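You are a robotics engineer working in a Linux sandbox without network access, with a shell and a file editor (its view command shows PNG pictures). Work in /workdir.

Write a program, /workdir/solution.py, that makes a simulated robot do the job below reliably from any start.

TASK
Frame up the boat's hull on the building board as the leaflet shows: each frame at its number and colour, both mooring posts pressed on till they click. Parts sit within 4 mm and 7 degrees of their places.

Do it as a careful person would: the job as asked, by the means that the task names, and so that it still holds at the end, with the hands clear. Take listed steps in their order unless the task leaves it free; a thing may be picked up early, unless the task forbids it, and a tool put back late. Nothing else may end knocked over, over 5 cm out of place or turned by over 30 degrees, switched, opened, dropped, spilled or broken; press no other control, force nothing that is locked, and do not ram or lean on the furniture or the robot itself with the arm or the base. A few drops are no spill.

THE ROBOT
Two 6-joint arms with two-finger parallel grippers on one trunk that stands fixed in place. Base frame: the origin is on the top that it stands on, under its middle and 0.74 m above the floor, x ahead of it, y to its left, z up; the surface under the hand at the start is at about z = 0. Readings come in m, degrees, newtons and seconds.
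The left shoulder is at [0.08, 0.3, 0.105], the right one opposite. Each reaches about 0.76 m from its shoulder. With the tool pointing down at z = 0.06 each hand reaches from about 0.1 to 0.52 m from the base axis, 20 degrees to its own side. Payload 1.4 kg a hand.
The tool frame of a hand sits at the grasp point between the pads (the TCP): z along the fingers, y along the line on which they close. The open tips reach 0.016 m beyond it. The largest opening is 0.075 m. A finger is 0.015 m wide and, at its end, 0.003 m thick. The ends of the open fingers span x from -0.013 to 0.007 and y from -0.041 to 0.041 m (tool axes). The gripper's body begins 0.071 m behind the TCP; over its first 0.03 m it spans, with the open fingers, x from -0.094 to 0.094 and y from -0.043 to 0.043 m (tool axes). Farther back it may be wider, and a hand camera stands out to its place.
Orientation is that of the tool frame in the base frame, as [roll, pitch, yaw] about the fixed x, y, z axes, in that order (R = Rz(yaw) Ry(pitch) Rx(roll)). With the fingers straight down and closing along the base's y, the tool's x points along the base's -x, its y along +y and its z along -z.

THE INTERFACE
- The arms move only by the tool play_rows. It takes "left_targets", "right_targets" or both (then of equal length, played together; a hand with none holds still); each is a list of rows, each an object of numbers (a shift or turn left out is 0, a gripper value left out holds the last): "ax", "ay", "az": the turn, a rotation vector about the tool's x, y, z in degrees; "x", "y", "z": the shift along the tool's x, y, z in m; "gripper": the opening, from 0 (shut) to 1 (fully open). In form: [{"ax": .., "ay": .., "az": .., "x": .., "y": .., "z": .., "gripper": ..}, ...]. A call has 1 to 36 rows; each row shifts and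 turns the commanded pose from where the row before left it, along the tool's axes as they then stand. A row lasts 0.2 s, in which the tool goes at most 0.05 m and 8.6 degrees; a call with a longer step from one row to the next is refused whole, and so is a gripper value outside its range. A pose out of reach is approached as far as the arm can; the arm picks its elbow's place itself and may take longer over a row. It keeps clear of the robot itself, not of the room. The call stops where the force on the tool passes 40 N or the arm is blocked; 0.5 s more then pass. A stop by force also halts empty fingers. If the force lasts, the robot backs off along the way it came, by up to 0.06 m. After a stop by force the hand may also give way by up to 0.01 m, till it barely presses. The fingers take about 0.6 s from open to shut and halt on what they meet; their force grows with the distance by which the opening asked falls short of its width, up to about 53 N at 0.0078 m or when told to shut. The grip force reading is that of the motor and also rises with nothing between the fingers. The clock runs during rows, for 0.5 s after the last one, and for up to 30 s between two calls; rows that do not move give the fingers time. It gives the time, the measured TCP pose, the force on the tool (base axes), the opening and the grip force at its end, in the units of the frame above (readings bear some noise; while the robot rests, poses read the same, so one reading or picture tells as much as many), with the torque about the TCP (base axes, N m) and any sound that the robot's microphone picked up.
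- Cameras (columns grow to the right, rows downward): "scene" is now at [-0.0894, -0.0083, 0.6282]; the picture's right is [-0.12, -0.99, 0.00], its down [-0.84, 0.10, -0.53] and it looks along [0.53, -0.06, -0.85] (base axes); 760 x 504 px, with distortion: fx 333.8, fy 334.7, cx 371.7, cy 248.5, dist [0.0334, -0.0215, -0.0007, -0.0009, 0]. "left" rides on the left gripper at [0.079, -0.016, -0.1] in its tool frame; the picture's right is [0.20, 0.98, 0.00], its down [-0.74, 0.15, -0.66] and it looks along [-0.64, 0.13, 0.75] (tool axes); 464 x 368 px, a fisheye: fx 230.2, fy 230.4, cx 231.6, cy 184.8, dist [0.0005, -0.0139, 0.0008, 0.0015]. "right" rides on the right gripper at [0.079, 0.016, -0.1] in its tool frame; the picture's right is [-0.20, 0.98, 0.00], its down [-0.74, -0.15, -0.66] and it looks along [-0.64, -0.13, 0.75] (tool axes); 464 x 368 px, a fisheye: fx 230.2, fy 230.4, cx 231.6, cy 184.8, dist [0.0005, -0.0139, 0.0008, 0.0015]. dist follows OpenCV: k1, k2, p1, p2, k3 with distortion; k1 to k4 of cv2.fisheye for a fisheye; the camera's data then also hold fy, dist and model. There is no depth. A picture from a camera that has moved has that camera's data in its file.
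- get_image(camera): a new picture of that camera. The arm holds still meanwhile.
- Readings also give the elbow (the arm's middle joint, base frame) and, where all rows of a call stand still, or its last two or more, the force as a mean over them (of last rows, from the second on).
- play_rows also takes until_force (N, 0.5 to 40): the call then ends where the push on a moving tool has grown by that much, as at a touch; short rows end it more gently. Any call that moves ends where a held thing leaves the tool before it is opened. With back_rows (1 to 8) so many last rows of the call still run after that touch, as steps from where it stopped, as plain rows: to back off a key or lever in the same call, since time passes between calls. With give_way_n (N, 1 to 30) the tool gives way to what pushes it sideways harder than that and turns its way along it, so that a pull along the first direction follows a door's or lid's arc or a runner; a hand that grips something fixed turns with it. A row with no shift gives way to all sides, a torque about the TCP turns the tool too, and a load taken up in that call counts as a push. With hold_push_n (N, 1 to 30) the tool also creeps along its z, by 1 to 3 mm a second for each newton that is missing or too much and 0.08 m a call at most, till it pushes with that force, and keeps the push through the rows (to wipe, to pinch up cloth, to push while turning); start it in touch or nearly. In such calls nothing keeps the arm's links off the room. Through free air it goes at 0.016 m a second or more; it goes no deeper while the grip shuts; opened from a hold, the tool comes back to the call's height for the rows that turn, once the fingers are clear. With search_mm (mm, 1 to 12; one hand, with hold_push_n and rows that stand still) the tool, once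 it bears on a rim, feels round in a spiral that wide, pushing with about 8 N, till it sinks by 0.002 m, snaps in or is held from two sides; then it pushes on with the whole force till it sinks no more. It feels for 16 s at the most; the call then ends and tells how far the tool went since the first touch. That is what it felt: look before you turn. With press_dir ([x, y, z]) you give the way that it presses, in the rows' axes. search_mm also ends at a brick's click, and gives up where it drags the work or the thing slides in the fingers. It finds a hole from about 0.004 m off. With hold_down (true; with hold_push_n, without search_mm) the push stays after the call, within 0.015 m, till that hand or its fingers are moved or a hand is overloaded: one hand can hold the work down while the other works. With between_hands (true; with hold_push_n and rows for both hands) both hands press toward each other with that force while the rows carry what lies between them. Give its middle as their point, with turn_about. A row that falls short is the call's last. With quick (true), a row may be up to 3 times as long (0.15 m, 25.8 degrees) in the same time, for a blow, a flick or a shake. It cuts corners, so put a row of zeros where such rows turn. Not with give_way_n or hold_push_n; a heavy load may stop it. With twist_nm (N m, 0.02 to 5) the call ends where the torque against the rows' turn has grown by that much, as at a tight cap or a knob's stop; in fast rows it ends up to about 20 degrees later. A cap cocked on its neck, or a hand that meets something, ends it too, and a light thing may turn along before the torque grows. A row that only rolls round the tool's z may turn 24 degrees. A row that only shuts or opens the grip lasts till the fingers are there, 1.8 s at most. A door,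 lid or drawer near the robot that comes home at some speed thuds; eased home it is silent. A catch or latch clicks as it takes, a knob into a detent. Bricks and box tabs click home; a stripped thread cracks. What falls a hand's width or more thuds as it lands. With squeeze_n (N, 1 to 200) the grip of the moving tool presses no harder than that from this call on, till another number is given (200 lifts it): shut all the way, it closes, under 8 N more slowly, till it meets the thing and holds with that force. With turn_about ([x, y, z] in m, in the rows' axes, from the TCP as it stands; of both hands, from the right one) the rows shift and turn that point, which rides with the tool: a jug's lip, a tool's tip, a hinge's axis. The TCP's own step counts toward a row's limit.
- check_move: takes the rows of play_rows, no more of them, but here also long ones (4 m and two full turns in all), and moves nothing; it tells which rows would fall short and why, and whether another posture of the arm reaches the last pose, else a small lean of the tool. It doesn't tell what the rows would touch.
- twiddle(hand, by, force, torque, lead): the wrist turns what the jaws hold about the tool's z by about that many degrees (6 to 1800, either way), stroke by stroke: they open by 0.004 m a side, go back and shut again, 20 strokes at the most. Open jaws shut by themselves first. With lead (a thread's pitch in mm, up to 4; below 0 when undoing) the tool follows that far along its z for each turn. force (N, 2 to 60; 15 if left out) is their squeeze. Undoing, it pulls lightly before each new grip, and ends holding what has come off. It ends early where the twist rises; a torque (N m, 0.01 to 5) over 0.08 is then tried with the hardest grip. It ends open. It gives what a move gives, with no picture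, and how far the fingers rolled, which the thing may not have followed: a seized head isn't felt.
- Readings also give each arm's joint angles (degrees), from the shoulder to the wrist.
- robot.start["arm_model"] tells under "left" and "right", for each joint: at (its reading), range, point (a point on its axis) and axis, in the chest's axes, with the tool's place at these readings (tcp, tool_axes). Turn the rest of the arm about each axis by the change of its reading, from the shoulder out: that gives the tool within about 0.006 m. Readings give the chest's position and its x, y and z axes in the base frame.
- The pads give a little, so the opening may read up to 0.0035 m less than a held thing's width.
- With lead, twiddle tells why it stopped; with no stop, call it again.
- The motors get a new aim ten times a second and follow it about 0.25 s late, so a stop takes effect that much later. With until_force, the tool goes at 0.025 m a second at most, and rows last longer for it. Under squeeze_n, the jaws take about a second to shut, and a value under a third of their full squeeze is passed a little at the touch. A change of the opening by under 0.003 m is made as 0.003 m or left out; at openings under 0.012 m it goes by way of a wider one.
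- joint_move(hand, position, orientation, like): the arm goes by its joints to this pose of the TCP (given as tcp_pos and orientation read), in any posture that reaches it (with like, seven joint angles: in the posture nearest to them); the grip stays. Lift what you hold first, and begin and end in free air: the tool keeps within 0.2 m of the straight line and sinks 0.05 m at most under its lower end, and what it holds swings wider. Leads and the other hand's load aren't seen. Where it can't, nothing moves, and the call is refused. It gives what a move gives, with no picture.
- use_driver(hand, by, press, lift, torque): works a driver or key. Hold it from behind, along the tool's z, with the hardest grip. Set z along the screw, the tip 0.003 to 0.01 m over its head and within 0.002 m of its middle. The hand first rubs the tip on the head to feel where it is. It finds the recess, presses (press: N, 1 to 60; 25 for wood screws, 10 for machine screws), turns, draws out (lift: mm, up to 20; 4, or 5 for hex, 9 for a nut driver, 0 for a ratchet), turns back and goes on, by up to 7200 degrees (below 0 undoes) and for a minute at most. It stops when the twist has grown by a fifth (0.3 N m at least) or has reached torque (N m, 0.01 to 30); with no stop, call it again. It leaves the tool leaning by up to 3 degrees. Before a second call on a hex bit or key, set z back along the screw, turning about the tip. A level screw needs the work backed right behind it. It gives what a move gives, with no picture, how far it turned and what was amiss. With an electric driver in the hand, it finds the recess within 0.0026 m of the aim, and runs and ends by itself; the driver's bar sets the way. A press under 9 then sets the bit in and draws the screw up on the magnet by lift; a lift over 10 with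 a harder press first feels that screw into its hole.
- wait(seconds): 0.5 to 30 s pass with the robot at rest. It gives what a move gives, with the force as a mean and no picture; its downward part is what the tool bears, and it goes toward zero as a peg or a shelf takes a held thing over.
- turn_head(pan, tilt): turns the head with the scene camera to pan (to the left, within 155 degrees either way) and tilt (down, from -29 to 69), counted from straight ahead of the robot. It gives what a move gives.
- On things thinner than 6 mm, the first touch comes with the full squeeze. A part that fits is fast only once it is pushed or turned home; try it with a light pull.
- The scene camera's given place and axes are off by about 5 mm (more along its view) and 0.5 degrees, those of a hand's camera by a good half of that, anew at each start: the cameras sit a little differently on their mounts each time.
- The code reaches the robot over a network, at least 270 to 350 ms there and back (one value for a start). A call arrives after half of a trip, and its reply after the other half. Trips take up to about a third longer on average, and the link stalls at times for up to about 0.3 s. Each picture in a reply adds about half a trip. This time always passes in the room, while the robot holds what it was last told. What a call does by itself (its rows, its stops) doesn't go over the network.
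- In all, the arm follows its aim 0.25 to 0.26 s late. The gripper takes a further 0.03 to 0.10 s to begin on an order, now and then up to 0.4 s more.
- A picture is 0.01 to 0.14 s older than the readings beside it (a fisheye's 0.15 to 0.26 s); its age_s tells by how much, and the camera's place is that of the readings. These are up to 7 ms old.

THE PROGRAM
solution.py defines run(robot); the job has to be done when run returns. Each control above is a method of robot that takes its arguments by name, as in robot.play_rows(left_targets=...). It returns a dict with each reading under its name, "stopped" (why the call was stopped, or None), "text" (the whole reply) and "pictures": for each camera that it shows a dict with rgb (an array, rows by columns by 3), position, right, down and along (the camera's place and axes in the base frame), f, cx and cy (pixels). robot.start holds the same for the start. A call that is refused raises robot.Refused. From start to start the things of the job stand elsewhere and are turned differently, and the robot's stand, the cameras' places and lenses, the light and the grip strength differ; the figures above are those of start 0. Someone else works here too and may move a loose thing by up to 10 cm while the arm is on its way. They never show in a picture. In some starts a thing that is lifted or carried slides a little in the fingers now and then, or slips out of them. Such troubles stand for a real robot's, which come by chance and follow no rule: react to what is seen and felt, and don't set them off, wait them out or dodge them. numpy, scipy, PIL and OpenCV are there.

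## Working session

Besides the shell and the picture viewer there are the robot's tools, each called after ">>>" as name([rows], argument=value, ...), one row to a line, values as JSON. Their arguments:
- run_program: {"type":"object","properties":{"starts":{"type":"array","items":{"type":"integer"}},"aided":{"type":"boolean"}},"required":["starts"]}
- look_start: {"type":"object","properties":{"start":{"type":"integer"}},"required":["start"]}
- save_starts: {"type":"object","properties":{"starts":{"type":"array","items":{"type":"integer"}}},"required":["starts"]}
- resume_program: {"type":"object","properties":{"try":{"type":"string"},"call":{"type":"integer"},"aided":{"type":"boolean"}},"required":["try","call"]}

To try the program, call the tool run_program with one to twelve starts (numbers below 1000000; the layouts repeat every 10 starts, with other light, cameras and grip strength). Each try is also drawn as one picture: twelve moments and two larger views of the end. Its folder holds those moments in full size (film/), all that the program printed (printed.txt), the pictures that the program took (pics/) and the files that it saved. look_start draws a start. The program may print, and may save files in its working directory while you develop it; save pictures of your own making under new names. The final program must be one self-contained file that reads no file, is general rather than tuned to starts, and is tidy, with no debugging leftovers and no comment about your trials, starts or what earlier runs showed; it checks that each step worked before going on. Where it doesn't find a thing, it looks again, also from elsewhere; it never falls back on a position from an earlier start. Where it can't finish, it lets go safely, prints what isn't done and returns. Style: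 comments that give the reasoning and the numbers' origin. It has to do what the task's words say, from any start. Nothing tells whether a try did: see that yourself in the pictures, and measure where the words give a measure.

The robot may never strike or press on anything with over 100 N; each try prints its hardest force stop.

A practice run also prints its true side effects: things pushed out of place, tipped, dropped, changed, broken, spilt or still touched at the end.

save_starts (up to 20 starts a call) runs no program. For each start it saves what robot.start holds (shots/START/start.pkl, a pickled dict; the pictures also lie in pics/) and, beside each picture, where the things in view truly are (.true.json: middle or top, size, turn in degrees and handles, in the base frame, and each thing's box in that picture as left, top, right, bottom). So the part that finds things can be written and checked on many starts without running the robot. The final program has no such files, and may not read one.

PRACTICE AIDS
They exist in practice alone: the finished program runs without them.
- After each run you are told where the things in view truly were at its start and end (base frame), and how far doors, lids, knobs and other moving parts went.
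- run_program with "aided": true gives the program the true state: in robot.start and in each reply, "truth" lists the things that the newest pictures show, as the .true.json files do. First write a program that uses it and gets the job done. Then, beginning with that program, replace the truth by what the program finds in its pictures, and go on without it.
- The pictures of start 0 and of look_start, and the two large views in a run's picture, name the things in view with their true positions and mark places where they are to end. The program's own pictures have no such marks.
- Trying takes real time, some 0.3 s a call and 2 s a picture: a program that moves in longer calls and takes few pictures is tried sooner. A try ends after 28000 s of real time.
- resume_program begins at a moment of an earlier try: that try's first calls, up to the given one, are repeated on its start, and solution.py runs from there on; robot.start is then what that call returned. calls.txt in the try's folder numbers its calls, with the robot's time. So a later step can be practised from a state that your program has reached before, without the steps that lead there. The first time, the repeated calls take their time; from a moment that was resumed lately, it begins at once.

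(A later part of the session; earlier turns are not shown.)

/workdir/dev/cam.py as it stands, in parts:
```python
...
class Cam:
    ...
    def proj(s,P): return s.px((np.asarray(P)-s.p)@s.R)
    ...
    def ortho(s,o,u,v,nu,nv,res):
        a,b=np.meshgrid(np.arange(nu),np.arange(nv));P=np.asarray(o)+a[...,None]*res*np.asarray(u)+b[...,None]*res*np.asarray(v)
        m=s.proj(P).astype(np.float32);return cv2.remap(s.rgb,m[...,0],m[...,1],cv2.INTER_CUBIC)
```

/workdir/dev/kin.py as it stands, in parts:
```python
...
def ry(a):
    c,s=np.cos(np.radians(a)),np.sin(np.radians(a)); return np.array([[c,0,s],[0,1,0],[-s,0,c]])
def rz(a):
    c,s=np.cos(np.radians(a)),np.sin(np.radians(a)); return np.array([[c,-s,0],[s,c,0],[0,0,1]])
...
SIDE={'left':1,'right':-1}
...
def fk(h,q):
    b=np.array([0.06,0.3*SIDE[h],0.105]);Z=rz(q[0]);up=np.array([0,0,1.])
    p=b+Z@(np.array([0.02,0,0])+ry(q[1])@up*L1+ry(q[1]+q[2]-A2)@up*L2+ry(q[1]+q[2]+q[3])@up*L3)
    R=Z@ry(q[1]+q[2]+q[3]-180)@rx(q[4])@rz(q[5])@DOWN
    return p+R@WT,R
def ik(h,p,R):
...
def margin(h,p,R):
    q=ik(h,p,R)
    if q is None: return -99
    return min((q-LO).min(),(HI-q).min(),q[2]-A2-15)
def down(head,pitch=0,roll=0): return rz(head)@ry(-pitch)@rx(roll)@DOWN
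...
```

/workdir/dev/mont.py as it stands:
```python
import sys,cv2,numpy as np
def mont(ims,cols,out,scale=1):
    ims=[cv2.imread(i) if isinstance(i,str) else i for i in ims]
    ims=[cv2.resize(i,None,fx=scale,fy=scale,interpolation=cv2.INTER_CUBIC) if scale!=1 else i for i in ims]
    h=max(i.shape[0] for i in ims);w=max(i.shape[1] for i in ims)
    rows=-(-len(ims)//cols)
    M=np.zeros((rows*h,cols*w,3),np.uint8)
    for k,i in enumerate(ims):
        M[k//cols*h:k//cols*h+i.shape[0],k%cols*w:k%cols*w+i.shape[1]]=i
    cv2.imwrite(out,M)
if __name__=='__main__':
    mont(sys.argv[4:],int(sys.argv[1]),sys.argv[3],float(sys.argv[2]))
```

View /workdir/tmp/a.png

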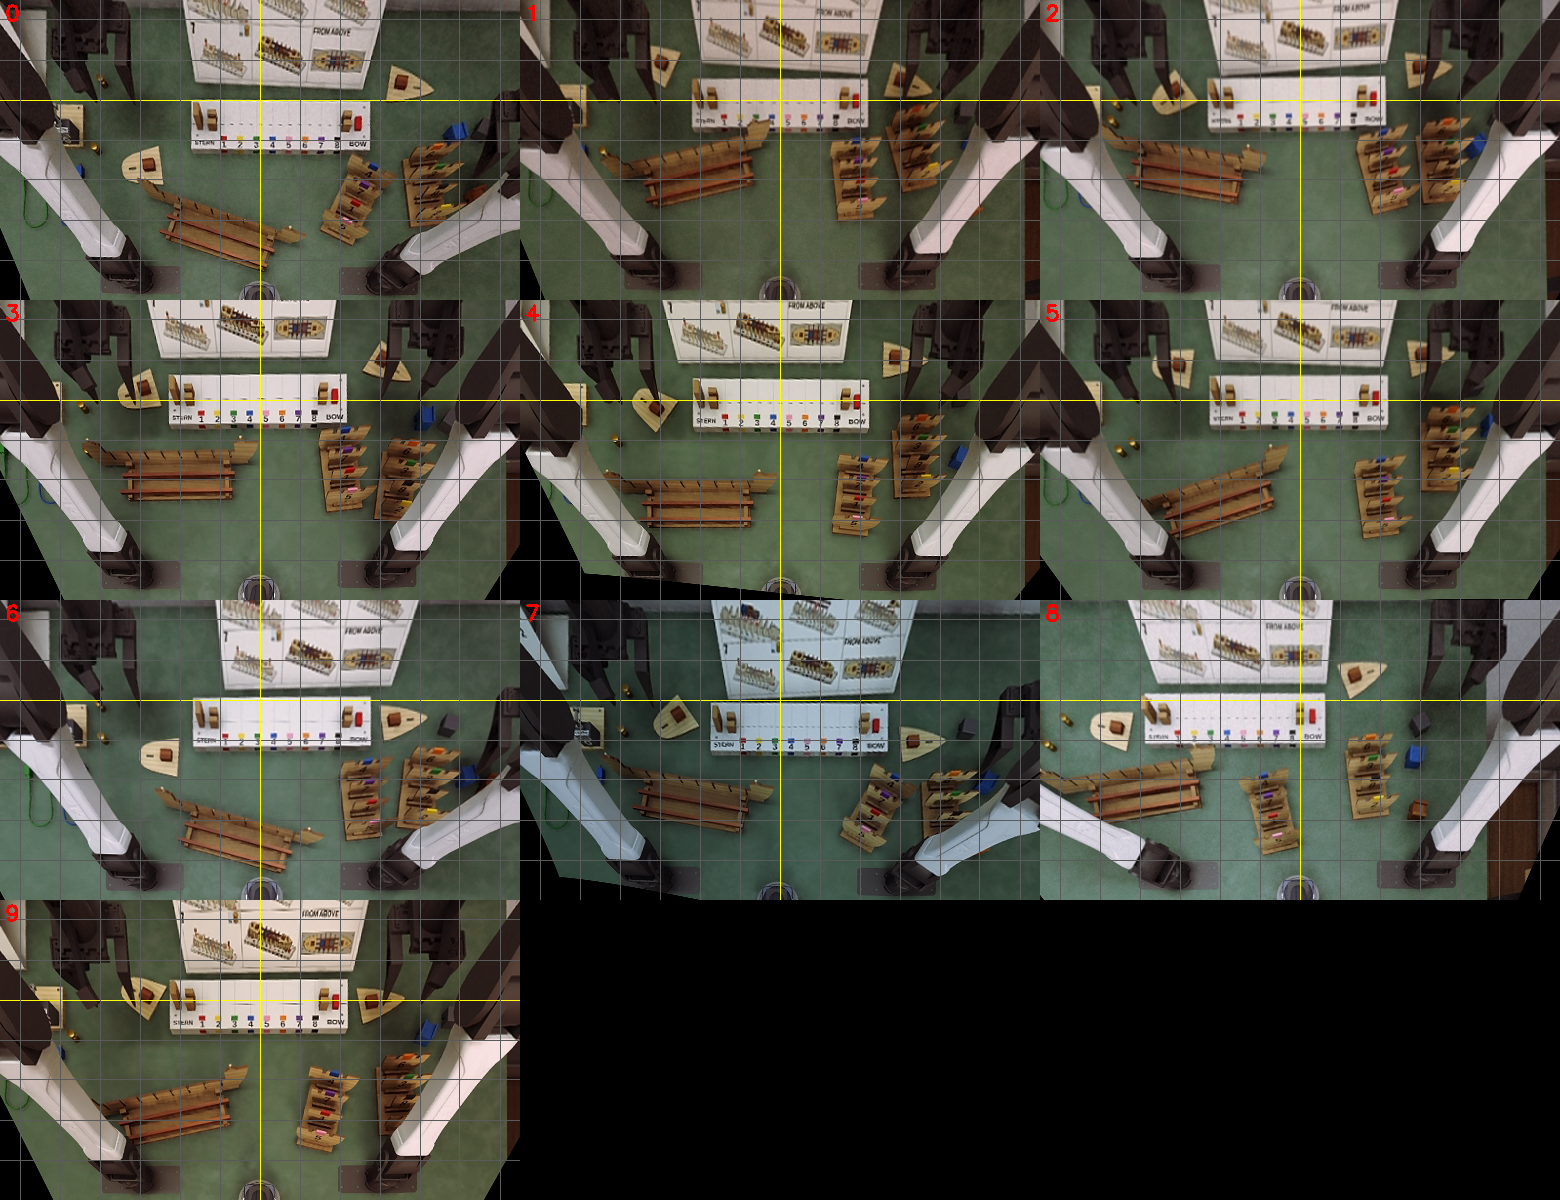

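```bash
cd /workdir; cat > dev/xlib.py <<'EOF'
import pickle, time, os
LOG=[]
def Rof(rpy): return Rot.from_euler('xyz',rpy,degrees=True).as_matrix()
def rvec(R): return Rot.from_matrix(R).as_rotvec(degrees=True)
class X:
    def __init__(s,robot):
        s.r=robot; s.last=robot.start; s.n=0
        s.cmd={h:s.pose(h) for h in('left','right')}
    def pose(s,h): return np.array(s.last[h+'_tcp_pos']),Rof(s.last[h+'_orientation'])
    def play(s,h,poses,grip=None,hold=0,**kw):
        rows=[];p0,R0=s.cmd[h]
        for p,R in poses:
            d=R0.T@(p-p0);rv=rvec(R0.T@R)
            rows.append(dict(x=d[0],y=d[1],z=d[2],ax=rv[0],ay=rv[1],az=rv[2]));p0,R0=p,R
            if grip is not None: rows[-1]['gripper']=grip
        rows=[{k:float(v) for k,v in r.items()} for r in rows]+[{}]*hold
        for i in range(0,len(rows),36):
            s.last=s.r.play_rows(**{h+'_targets':rows[i:i+36]},**kw)
            if s.last['stopped']: break
        s.cmd[h]=(p0,R0)
        q,Q=s.pose(h)
        print('go',h,np.round(p0,4),'err mm',np.round((q-p0)*1e3,1),'deg',np.round(rvec(Q@R0.T),1),'stop',s.last['stopped'],'t',s.last['time'],'F',s.last[h+'_force'],'w',s.last[h+'_width'],s.last[h+'_gripper_force'],[ (k,v) for k,v in s.last.items() if 'sound' in k or 'short' in k])
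        return s.last
    def line(s,h,p,R=None,step=0.03,astep=6,**kw):
        p=np.array(p,float);p0,R0=s.cmd[h]
        if R is None: R=R0
        rv=rvec(R0.T@R);n=int(max(1,np.ceil(np.linalg.norm(p-p0)/step),np.ceil(np.linalg.norm(rv)/astep)))
        return s.play(h,[(p0+(p-p0)*k/n,R0@Rot.from_rotvec(rv*k/n,degrees=True).as_matrix()) for k in range(1,n+1)],**kw)
    def go(s,h,p,R,zs=0.13,**kw):
        p=np.array(p,float);p0,R0=s.cmd[h]
        if margin(h,p,R)<1: print('UNREACHABLE',h,p,ik(h,p,R));return None
        qa,qb=ik(h,p0,R0),ik(h,p,R)
        def lifted(q,z):
            q=q.copy()
            while fk(h,q)[0][2]<z: q[1]-=0.2; 
            return q
        far=np.linalg.norm(p-p0)>0.03 or np.linalg.norm(rvec(R0.T@R))>10
        way=[qa]+([lifted(qa+(qb-qa)*t,zs) for t in np.linspace(0,1,7)] if far else [])+[qb]
        fine=[fk(h,a+(b-a)*t) for a,b in zip(way,way[1:]) for t in np.linspace(0,1,30)]
        out=[];pl,Rl=p0,R0
        for a in fine:
            if np.linalg.norm(a[0]-pl)>0.033 or np.linalg.norm(rvec(Rl.T@a[1]))>6.5: out.append(a);pl,Rl=a
        return s.play(h,out+[(p,R)],**kw)
    def view(s,h,T,head,pitch,d=0.16,off=18,tag='',zmin=0.0,**kw):
        R=down(head,pitch);v=rz(head)@ry(-(41-off+pitch))@np.array([0,0,-1.])
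        p=np.array(T)-v*d-R@np.array([0.079,-0.016*SIDE[h],-0.1])
        if p[2]<zmin: p-=v*(zmin-p[2])/-v[2]
        if s.go(h,p,R,hold=1,**kw) is not None: s.pic(h,tag)
    def pic(s,cam,tag=''):
        r=s.r.get_image(camera=cam)
        LOG.append(dict(tag=tag,cam=cam,pic=r['pictures'][cam],read={k:v for k,v in s.last.items() if k!='pictures'},truth=r.get('truth')))
        print('pic',len(LOG)-1,cam,tag)
        return r
    def save(s,name='log.pkl'):
        pickle.dump(LOG,open(name,'wb'))
EOF
cat > dev/e2.py <<'EOF'
def run(robot):
    x=X(robot)
    try:
        x.pic('scene')
        for y in [0.38,0.3,0.2,0.1,0.03]:
            x.view('left',[0.274,y,0.05],0,25,0.15,tag='keel',zmin=0.12)
        for y in [0.38,0.2,0.04]:
            x.view('left',[0.274,y,0.05],0,-10,0.15,tag='keeltop',zmin=0.12)
        x.view('left',[0.274,0.03,0.06],-90,15,0.15,tag='keelbow',zmin=0.12)
        x.view('left',[0.274,0.03,0.06],-135,25,0.15,tag='keelbow',zmin=0.12)
        x.view('left',[0.25,0.1,0.04],-150,25,0.15,tag='keelbow',zmin=0.12)
        x.view('left',[0.274,0.38,0.06],90,15,0.15,tag='keelstern',zmin=0.12)
        x.view('left',[0.274,0.38,0.06],45,25,0.15,tag='keelstern',zmin=0.12)
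        for hd,pt in [(60,20),(0,10),(0,30),(-60,20)]:
            x.view('left',[0.493,0.331,0.01],hd,pt,0.14,tag='after',zmin=0.05)
        for hd,pt in [(60,20),(0,0),(0,30)]:
            x.view('left',[0.41,0.41,0.01],hd,pt,0.13,tag='post',zmin=0.05)
        for hd,pt in [(0,15),(0,35),(-60,20),(-90,30),(50,30)]:
            x.view('left',[0.49,0.17,0.03],hd,pt,0.15,tag='bstern',zmin=0.08)
        x.view('left',[0.49,0.05,0.02],0,35,0.2,tag='bmid',zmin=0.08)
        x.view('left',[0.49,0.05,0.02],-45,25,0.2,tag='bmid',zmin=0.08)
        x.go('left',[0.3,0.4,0.15],down(20,10))
        for hd,pt in [(0,15),(0,35),(60,20),(90,30),(-50,30)]:
            x.view('right',[0.49,-0.17,0.03],hd,pt,0.15,tag='bbow',zmin=0.11)
        x.view('right',[0.49,-0.05,0.02],0,35,0.2,tag='bmid',zmin=0.11)
        x.view('right',[0.49,-0.05,0.02],45,25,0.2,tag='bmid',zmin=0.11)
        for hd,pt in [(0,30),(-30,35),(30,35)]:
            x.view('right',[0.614,-0.318,0.01],hd,pt,0.14,tag='fore',zmin=0.1)
        for T,tag in [([0.3,-0.508,0.02],'motor'),([0.356,-0.45,0.02],'servo'),([0.515,-0.454,0.02],'ballast')]:
            for hd,pt in [(-100,25),(-20,0),(-20,25),(50,25)]:
                x.view('right',T,hd,pt,0.14,tag=tag,zmin=0.09)
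        for hd,pt in [(0,0),(0,25),(90,0),(90,25),(45,25),(-45,25),(-90,20)]:
            x.view('right',[0.3,-0.333,0.04],hd,pt,0.16,tag='rack2',zmin=0.1)
        for hd,pt in [(0,0),(90,0),(90,25),(45,25),(135,25)]:
            x.view('right',[0.25,-0.18,0.04],hd,pt,0.16,tag='rack1',zmin=0.1)
    finally: x.save()
EOF
(sed '/^if __name__/,$d' dev/kin.py; cat dev/xlib.py dev/e2.py) > solution.py
```

```text
(no output)
```

>>> run_program(starts=[4])

```text
start 4: the program ran to its end; ended at 230 s after 118 calls; force stops 0; side effects: none; picture: runs/004_start4/film.png
truly, at the start (base frame, m): plywood keel middle [0.274, 0.208, 0.049], turned -90.0 degrees; hull frame middle [0.182, -0.176, 0.04], turned -96.0 degrees; hull frame middle [0.228, -0.181, 0.04], turned -96.0 degrees; hull frame middle [0.274, -0.186, 0.04], turned -96.0 degrees; hull frame middle [0.32, -0.191, 0.04], turned -96.0 degrees; hull frame middle [0.278, -0.333, 0.04], turned -87.0 degrees; hull frame middle [0.324, -0.331, 0.04], turned -87.0 degrees; hull frame middle [0.369, -0.329, 0.04], turned -87.0 degrees; hull frame middle [0.415, -0.326, 0.04], turned -87.0 degrees; motor bed middle [0.3, -0.508, 0.016], turned -77.0 degrees; servo bed middle [0.356, -0.45, 0.016], turned -111.0 degrees; ballast saddle middle [0.515, -0.454, 0.012], turned -84.0 degrees; deck stringer middle [0.195, 0.211, 0.023], turned -90.0 degrees; deck stringer middle [0.235, 0.205, 0.023], turned -90.0 degrees; pointed foredeck middle [0.614, -0.318, 0.008], turned -91.0 degrees; rounded afterdeck middle [0.493, 0.331, 0.008], turned -125.0 degrees
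truly, at the end (base frame, m): plywood keel middle [0.274, 0.208, 0.049], turned -90.0 degrees; hull frame middle [0.182, -0.176, 0.04], turned -96.0 degrees; hull frame middle [0.228, -0.181, 0.04], turned -96.0 degrees; hull frame middle [0.274, -0.186, 0.04], turned -96.0 degrees; hull frame middle [0.32, -0.191, 0.04], turned -96.0 degrees; hull frame middle [0.278, -0.333, 0.04], turned -87.0 degrees; hull frame middle [0.324, -0.331, 0.04], turned -87.0 degrees; hull frame middle [0.369, -0.329, 0.04], turned -87.0 degrees; hull frame middle [0.415, -0.326, 0.04], turned -87.0 degrees; motor bed middle [0.3, -0.508, 0.016], turned -77.0 degrees; servo bed middle [0.356, -0.45, 0.016], turned -111.0 degrees; ballast saddle middle [0.515, -0.454, 0.012], turned -84.0 degrees; deck stringer middle [0.195, 0.211, 0.023], turned -90.0 degrees; deck stringer middle [0.235, 0.205, 0.023], turned -90.0 degrees; pointed foredeck middle [0.614, -0.318, 0.008], turned -91.0 degrees; rounded afterdeck middle [0.493, 0.331, 0.008], turned -125.0 degrees
 [ 0.3506 -0.4813  0.09  ] err mm [ 0.5 -0.7  1.3] deg [-0.8  0.  -0.5] stop None t 167.0 F [-0.7, 1.0, 0.0] w 0.0749 0.0 []
pic 43 right servo
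go right [ 0.504  -0.4242  0.09  ] err mm [-1.   2.6  2.1] deg [ 0.3 -0.4  0.6] stop None t 173.4 F [-5.4, 0.7, -2.3] w 0.0749 0.0 []
pic 44 right ballast
UNREACHABLE right [ 0.5159545  -0.47137425  0.09      ] None
go right [ 0.4837 -0.4596  0.09  ] err mm [-0.7  1.5 -0.2] deg [-0.1  0.6 -0.7] stop None t 178.0 F [-3.8, 1.8, -1.4] w 0.0749 0.0 []
pic 45 right ballast
go right [ 0.5096 -0.4853  0.09  ] err mm [ 1.  -1.3  2.8] deg [-0.6 -0.1 -0.4] stop None t 182.2 F [-4.8, 2.7, -2.2] w 0.0749 0.0 []
pic 46 right ballast
go right [ 0.3111 -0.349   0.1   ] err mm [-1.7  1.7  1.3] deg [ 0.4 -0.2  0.5] stop None t 185.9 F [-0.9, -0.7, -0.5] w 0.0749 0.1 []
pic 47 right rack2
go right [ 0.2836 -0.349   0.1   ] err mm [-0.7 -1.6  1.4] deg [-0.1  0.5 -0.5] stop None t 189.0 F [-0.9, 0.4, -0.8] w 0.0749 0.1 []
pic 48 right rack2
go right [ 0.316  -0.3219  0.1   ] err mm [ 1.3  1.9 -0.6] deg [ 0.5 -0.2 -0.5] stop None t 193.7 F [-2.0, -0.7, -2.0] w 0.0749 0.0 []
pic 49 right rack2
go right [ 0.316  -0.3494  0.1   ] err mm [-0.2 -0.3  0.7] deg [-1.  -0.3 -0.5] stop None t 196.5 F [-0.2, -0.4, 0.7] w 0.0749 0.0 []
pic 50 right rack2
go right [ 0.2998 -0.3559  0.1   ] err mm [0.8 2.9 0.6] deg [ 0.2 -0.3  0.8] stop None t 199.9 F [0.1, -0.8, 0.8] w 0.0749 0.0 []
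pic 51 right rack2
go right [ 0.2771 -0.3328  0.1   ] err mm [-3.3  2.4  0.7] deg [0.3 0.3 0.6] stop None t 204.7 F [-0.1, -1.0, 0.9] w 0.0749 0.1 []
pic 52 right rack2
go right [ 0.284  -0.3231  0.1   ] err mm [1.9 2.5 0.6] deg [ 0.5 -0.1  0.5] stop None t 208.3 F [-1.5, -1.1, -0.7] w 0.0749 0.0 []
pic 53 right rack2
go right [ 0.2611 -0.196   0.1   ] err mm [-2.   0.3  0.5] deg [-0.6  0.  -0.6] stop None t 213.1 F [-0.8, 0.3, -0.5] w 0.0749 0.0 []
pic 54 right rack1
go right [ 0.266  -0.1689  0.1   ] err mm [-0.5 -1.   1. ] deg [-0.3 -0.1 -0.6] stop None t 217.9 F [-1.3, -1.7, -0.5] w 0.0749 0.1 []
pic 55 right rack1
go right [ 0.266  -0.1964  0.1   ] err mm [-1.3 -1.   0.7] deg [-0.8  0.4 -0.6] stop None t 220.7 F [2.4, 1.2, 0.8] w 0.0749 0.0 []
pic 56 right rack1
go right [ 0.2498 -0.2029  0.1   ] err mm [-3.   0.8  0.3] deg [-0.1  0.6  0.8] stop None t 224.1 F [-1.1, -1.1, -0.7] w 0.0749 0.0 []
pic 57 right rack1
go right [ 0.2729 -0.1802  0.1   ] err mm [ 2.2  0.5 -0.1] deg [-0.7 -0.6 -0.4] stop None t 228.9 F [-0.7, -0.4, -1.6] w 0.0749 0.1 []
pic 58 right rack1
```

```bash
cd /workdir; grep -E "pic |UNRE" runs/004_start4/printed.txt | awk '{printf "%s ", ($1=="pic"? $2":"$4 : "X")}'; cat > dev/show.py <<'EOF'
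import sys,pickle,cv2,numpy as np
sys.path.insert(0,'/workdir/dev')
from mont import mont
L=pickle.load(open(sys.argv[1]+'/log.pkl','rb'))
cols=int(sys.argv[2]);sc=float(sys.argv[3]);ims=[]
crop=int(sys.argv[4])
for i in sys.argv[5:]:
    e=L[int(i)];im=e['pic']['rgb'][...,::-1]
    im=(255*(im/255.)**0.75).astype(np.uint8)
    if e['cam']!='scene': im=im[:crop]
    im=cv2.resize(im,None,fx=sc,fy=sc,interpolation=cv2.INTER_CUBIC)
    cv2.putText(im,f"{i} {e['tag']}",(5,20),0,0.6,(0,255,255),2);ims.append(im)
mont(ims,cols,'/workdir/tmp/a.png')
EOF
python3 dev/show.py runs/004_start4 2 1.8 240 1 2 3 5 6 8 
```

```text
0: 1:keel 2:keel 3:keel 4:keel 5:keel 6:keeltop 7:keeltop X 8:keelbow 9:keelbow X 10:keelstern 11:keelstern 12:after 13:after 14:after 15:after 16:post 17:post 18:post 19:bstern 20:bstern 21:bstern 22:bstern 23:bstern 24:bmid 25:bmid 26:bbow 27:bbow 28:bbow 29:bbow 30:bbow 31:bmid 32:bmid 33:fore 34:fore 35:fore 36:motor 37:motor 38:motor 39:motor 40:servo 41:servo 42:servo 43:servo 44:ballast X 45:ballast 46:ballast 47:rack2 48:rack2 49:rack2 50:rack2 51:rack2 52:rack2 53:rack2 54:rack1 55:rack1 56:rack1 57:rack1 58:rack1 
```

View /workdir/tmp/a.png

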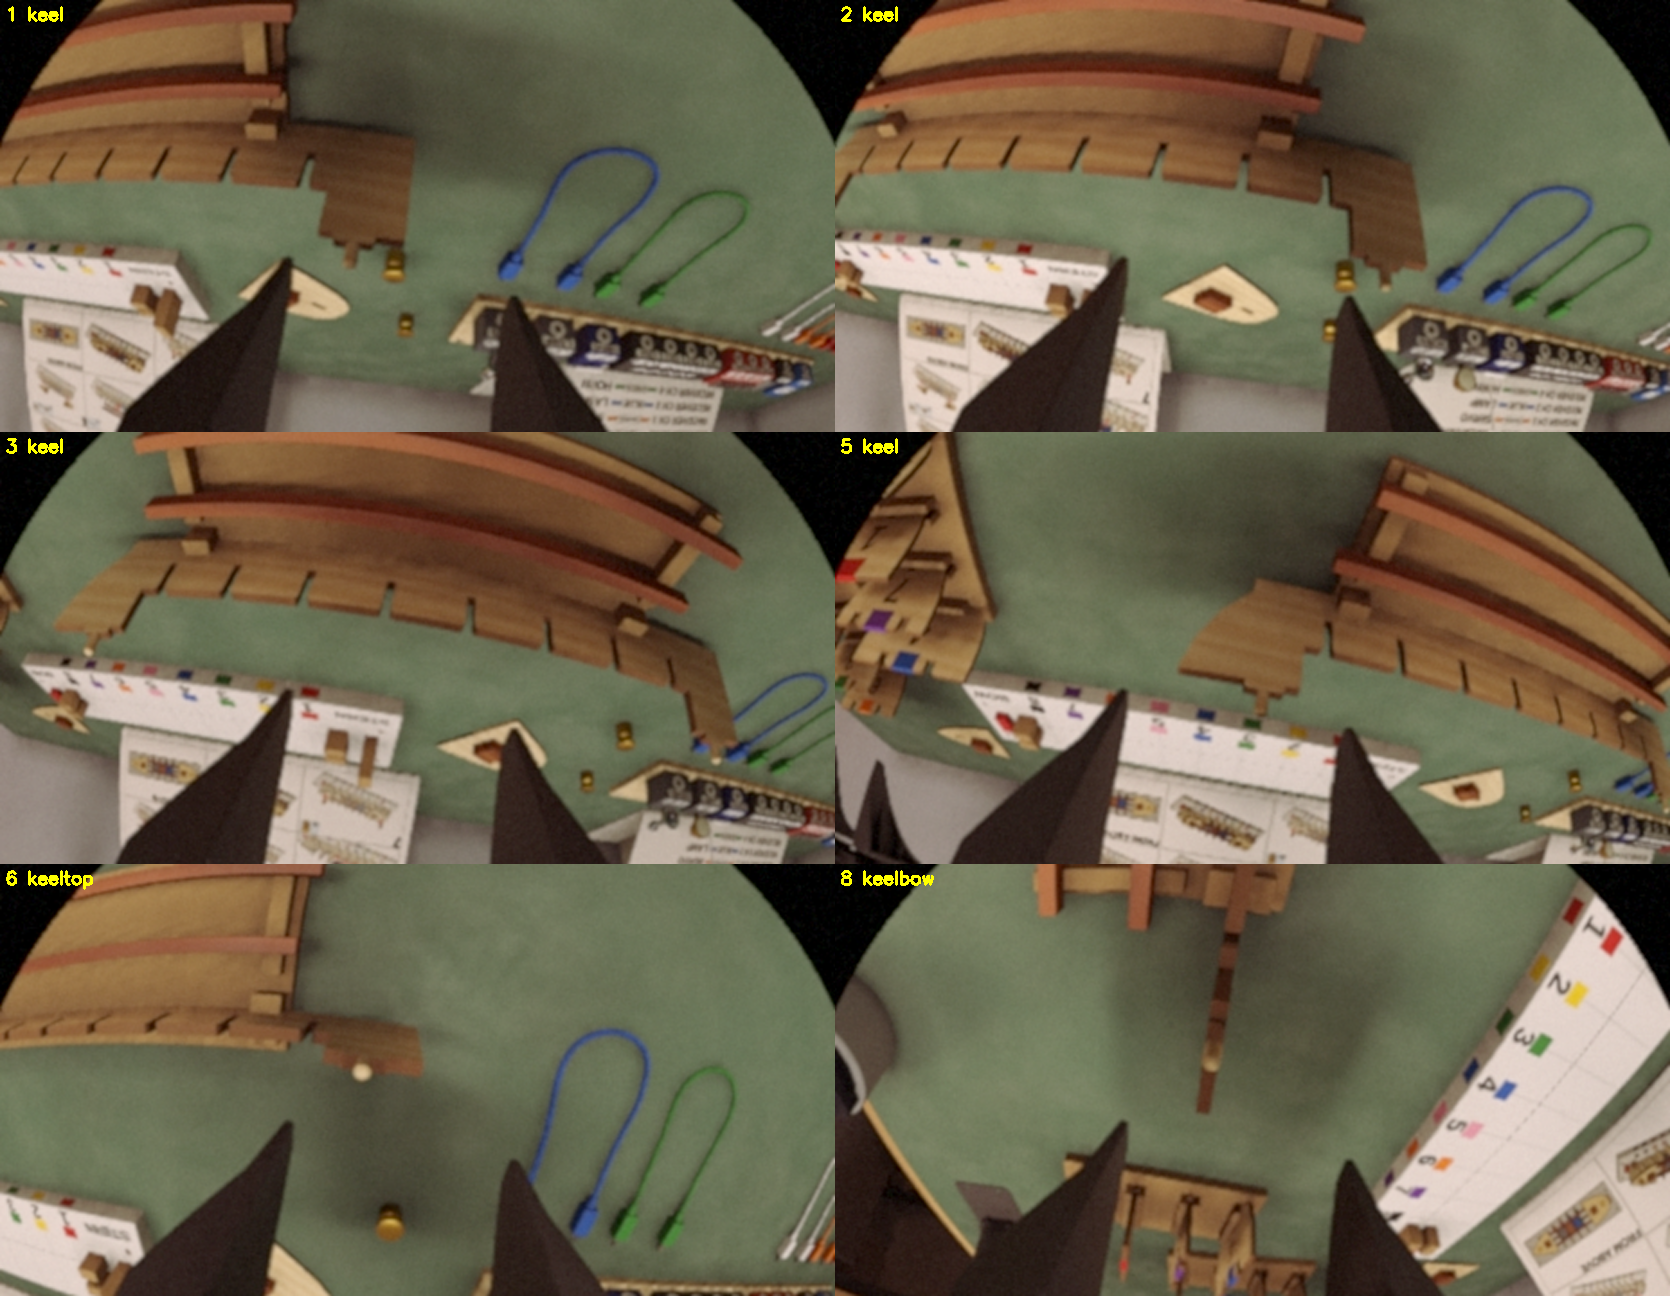

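```bash
cd /workdir; python3 dev/show.py runs/004_start4 3 1.2 260 12 13 14 16 17 19 20 22 24 26 27 29 33 35 31; cp tmp/a.png tmp/b.png;  python3 dev/show.py runs/004_start4 2 1.8 240 47 48 50 51 53 57
```

```text
(no output)
```

View /workdir/tmp/b.png

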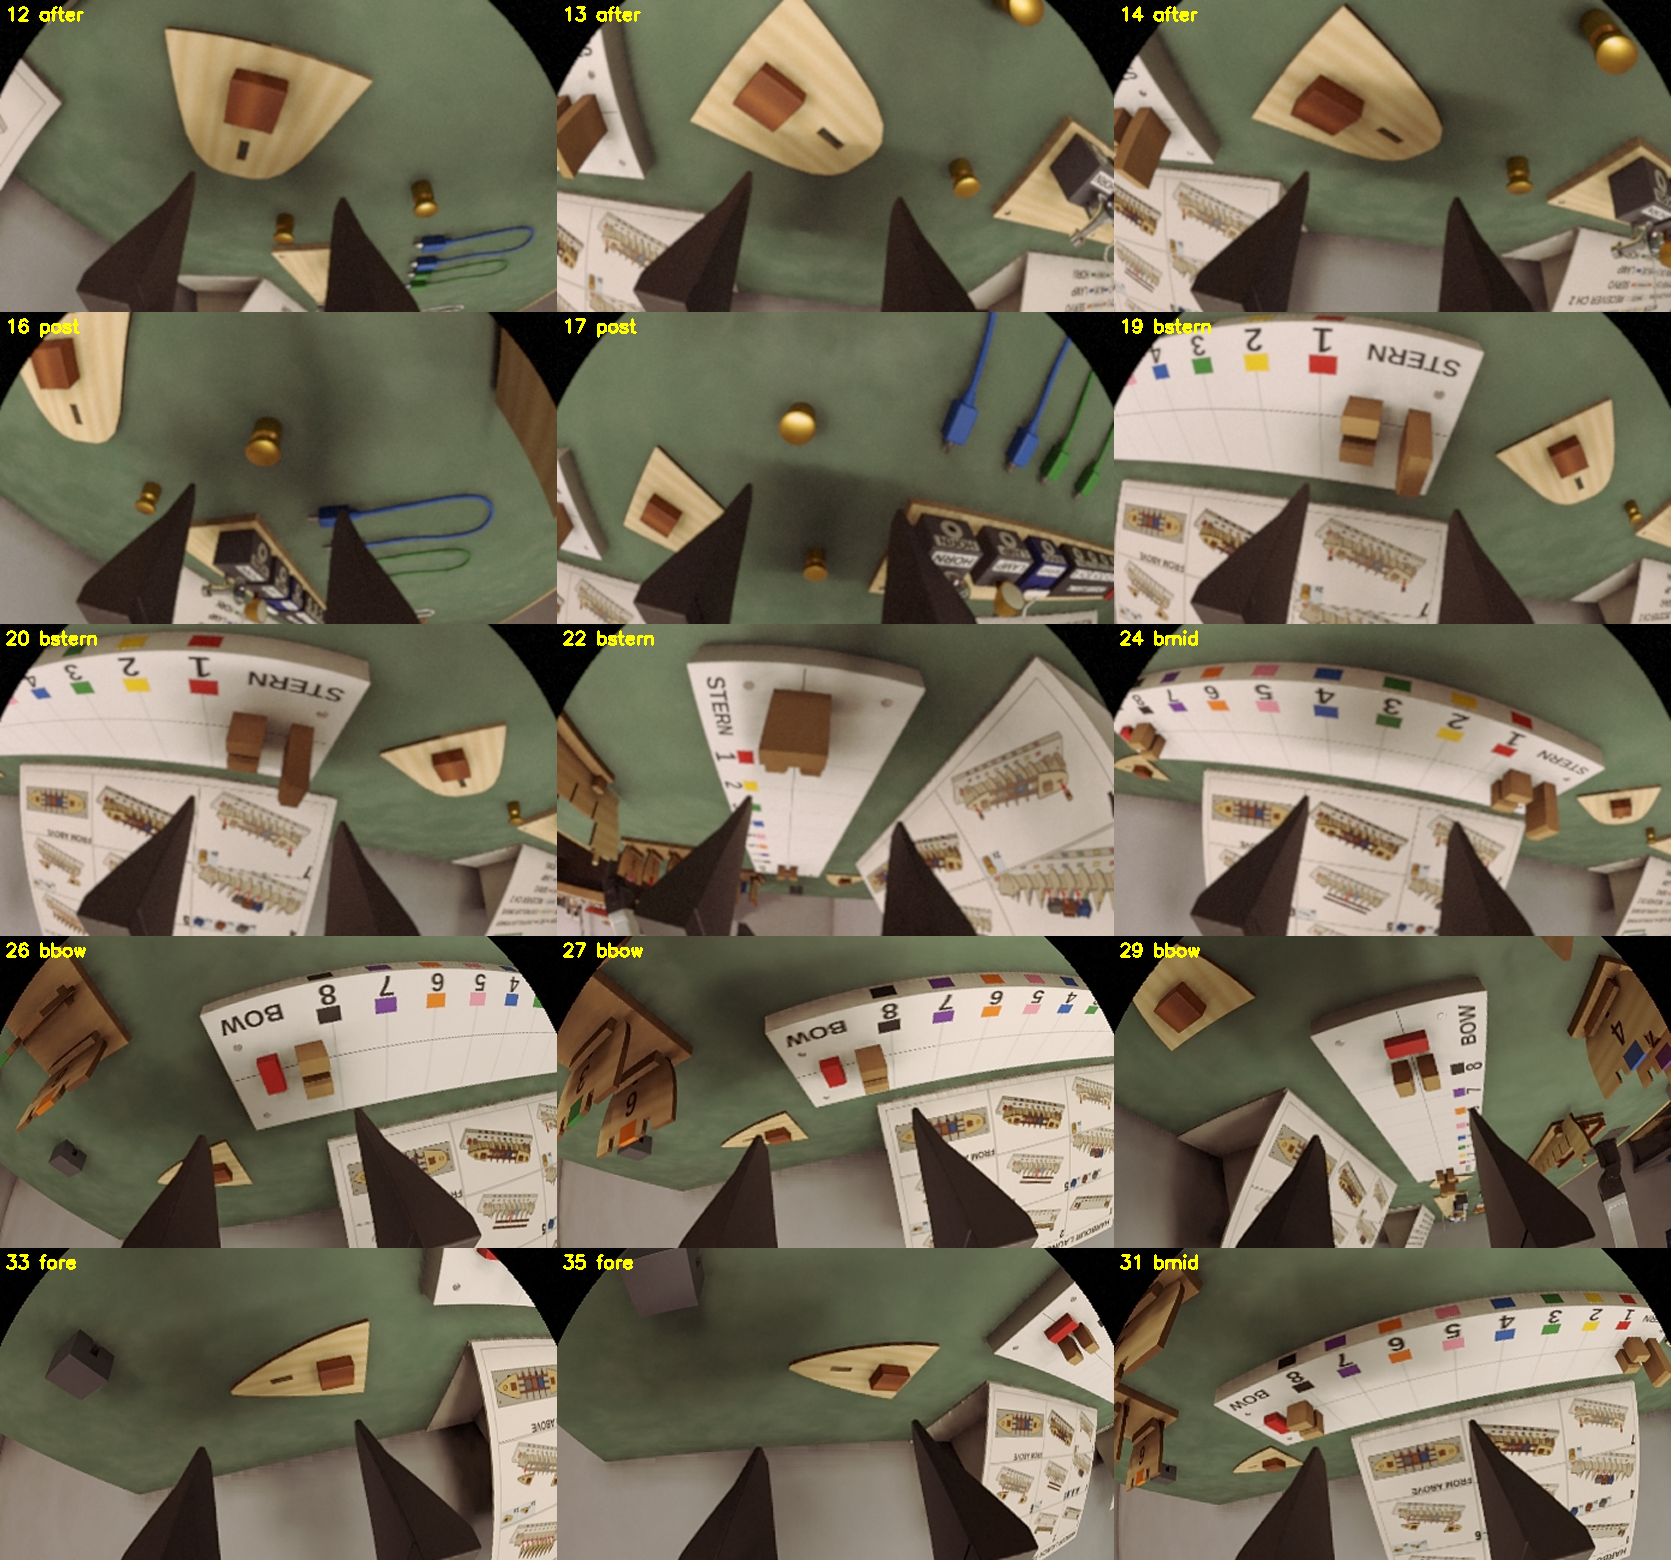

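View /workdir/tmp/a.png

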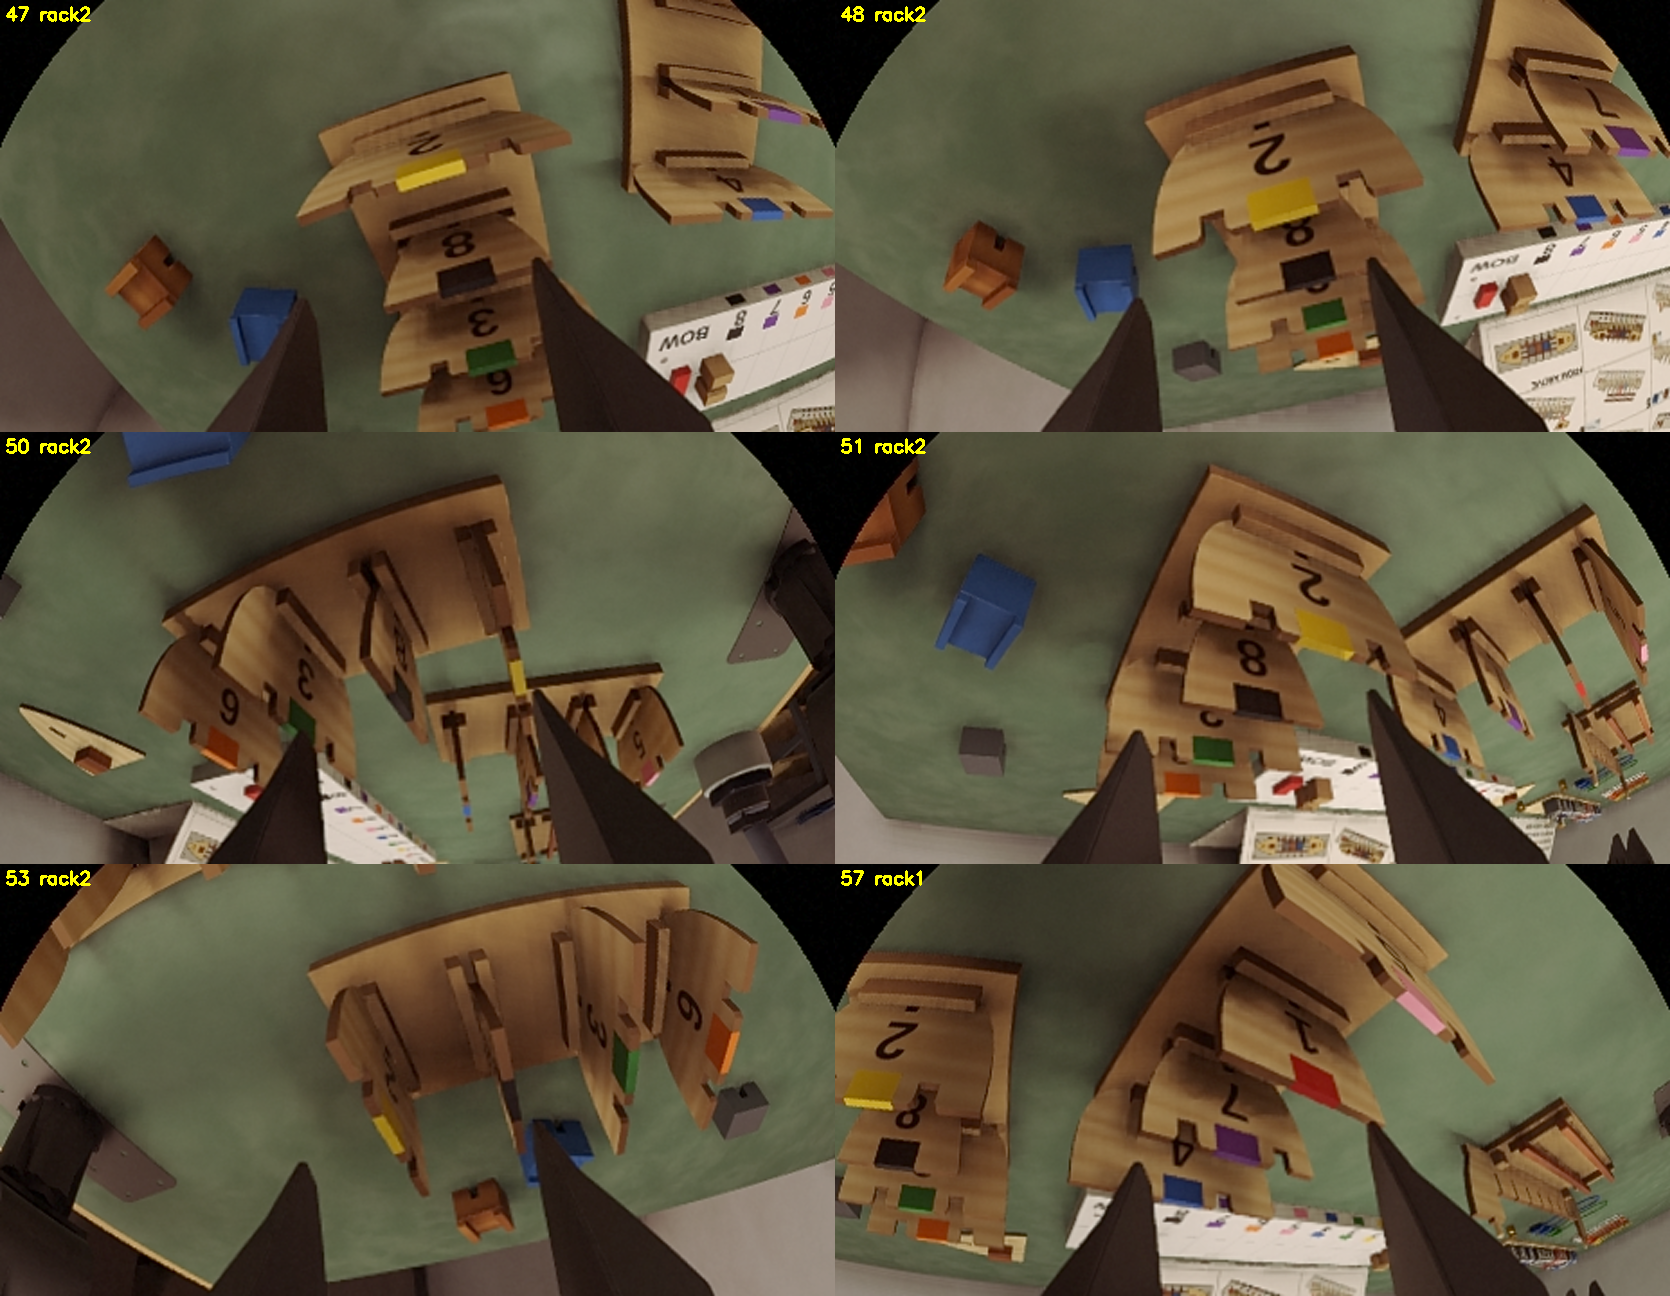

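```bash
cd /workdir; cat > dev/t2.py <<'EOF'
import sys;sys.path.insert(0,'dev')
from cam import *;from mont import mont;import pickle
L=pickle.load(open('runs/004_start4/log.pkl','rb'))
T={'motor':[0.3,-0.508,0.016],'servo':[0.356,-0.45,0.016],'ballast':[0.515,-0.454,0.012],'post':[0.405,0.41,0.01]}
ims=[]
for i in list(range(36,47))+[18]:
    c=Cam(L[i]['pic']);u=c.proj(T[L[i]['tag']])
    im=cv2.getRectSubPix(c.rgb[...,::-1].copy(),(130,130),tuple(map(float,u)))
    im=(255*(im/255.)**0.6).astype(np.uint8)[::-1,::-1]
    ims.append(cv2.resize(im,None,fx=3,fy=3,interpolation=cv2.INTER_CUBIC))
mont(ims,4,'tmp/a.png')
EOF
python3 dev/t2.py
```

```text
(no output)
```

View /workdir/tmp/a.png

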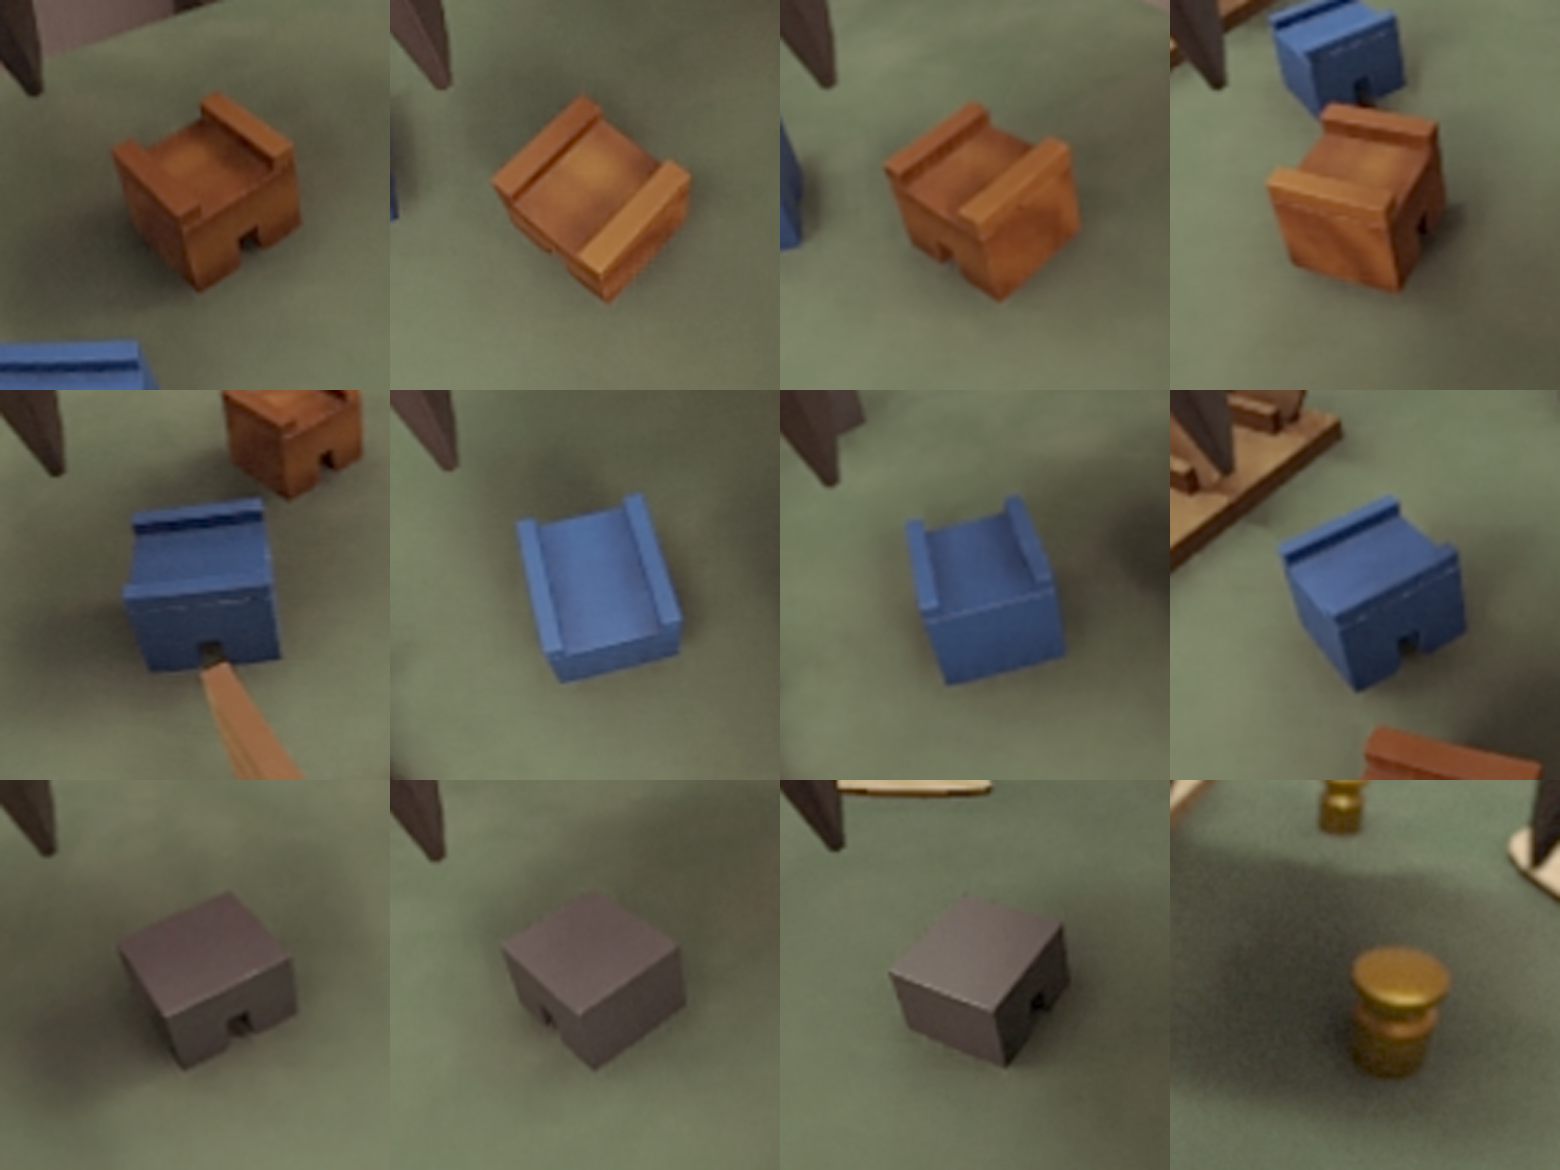

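```bash
cd /workdir
cat > dev/t3.py <<'EOF'
import sys;sys.path.insert(0,'dev')
from cam import *;from mont import mont;import pickle
def grid(im,o,res,step=0.01,flipv=1):
    h,w=im.shape[:2]
    out=im.copy()
    for k in range(0,w,int(round(step/res))): cv2.line(out,(k,0),(k,8 if k%(5*int(round(step/res))) else h),(0,255,255),1)
    for k in range(0,h,int(round(step/res))): cv2.line(out,(0,k),(8 if k%(5*int(round(step/res))) else w,k),(0,255,255),1)
    return cv2.addWeighted(im,0.6,out,0.4,0)
ims=[]
for s in [4,14]:
    c=Cam(pickle.load(open(f'shots/{s}/start.pkl','rb'))['pictures']['scene'])
    im=c.ortho([0.6,0.25,0.018],[0,-1,0],[-1,0,0],1500,600,1/3000)[...,::-1].copy()
    ims.append(grid(im,0,1/3000))
mont(ims,1,'tmp/a.png')
EOF
python3 dev/t3.py
```

```text
(no output)
```

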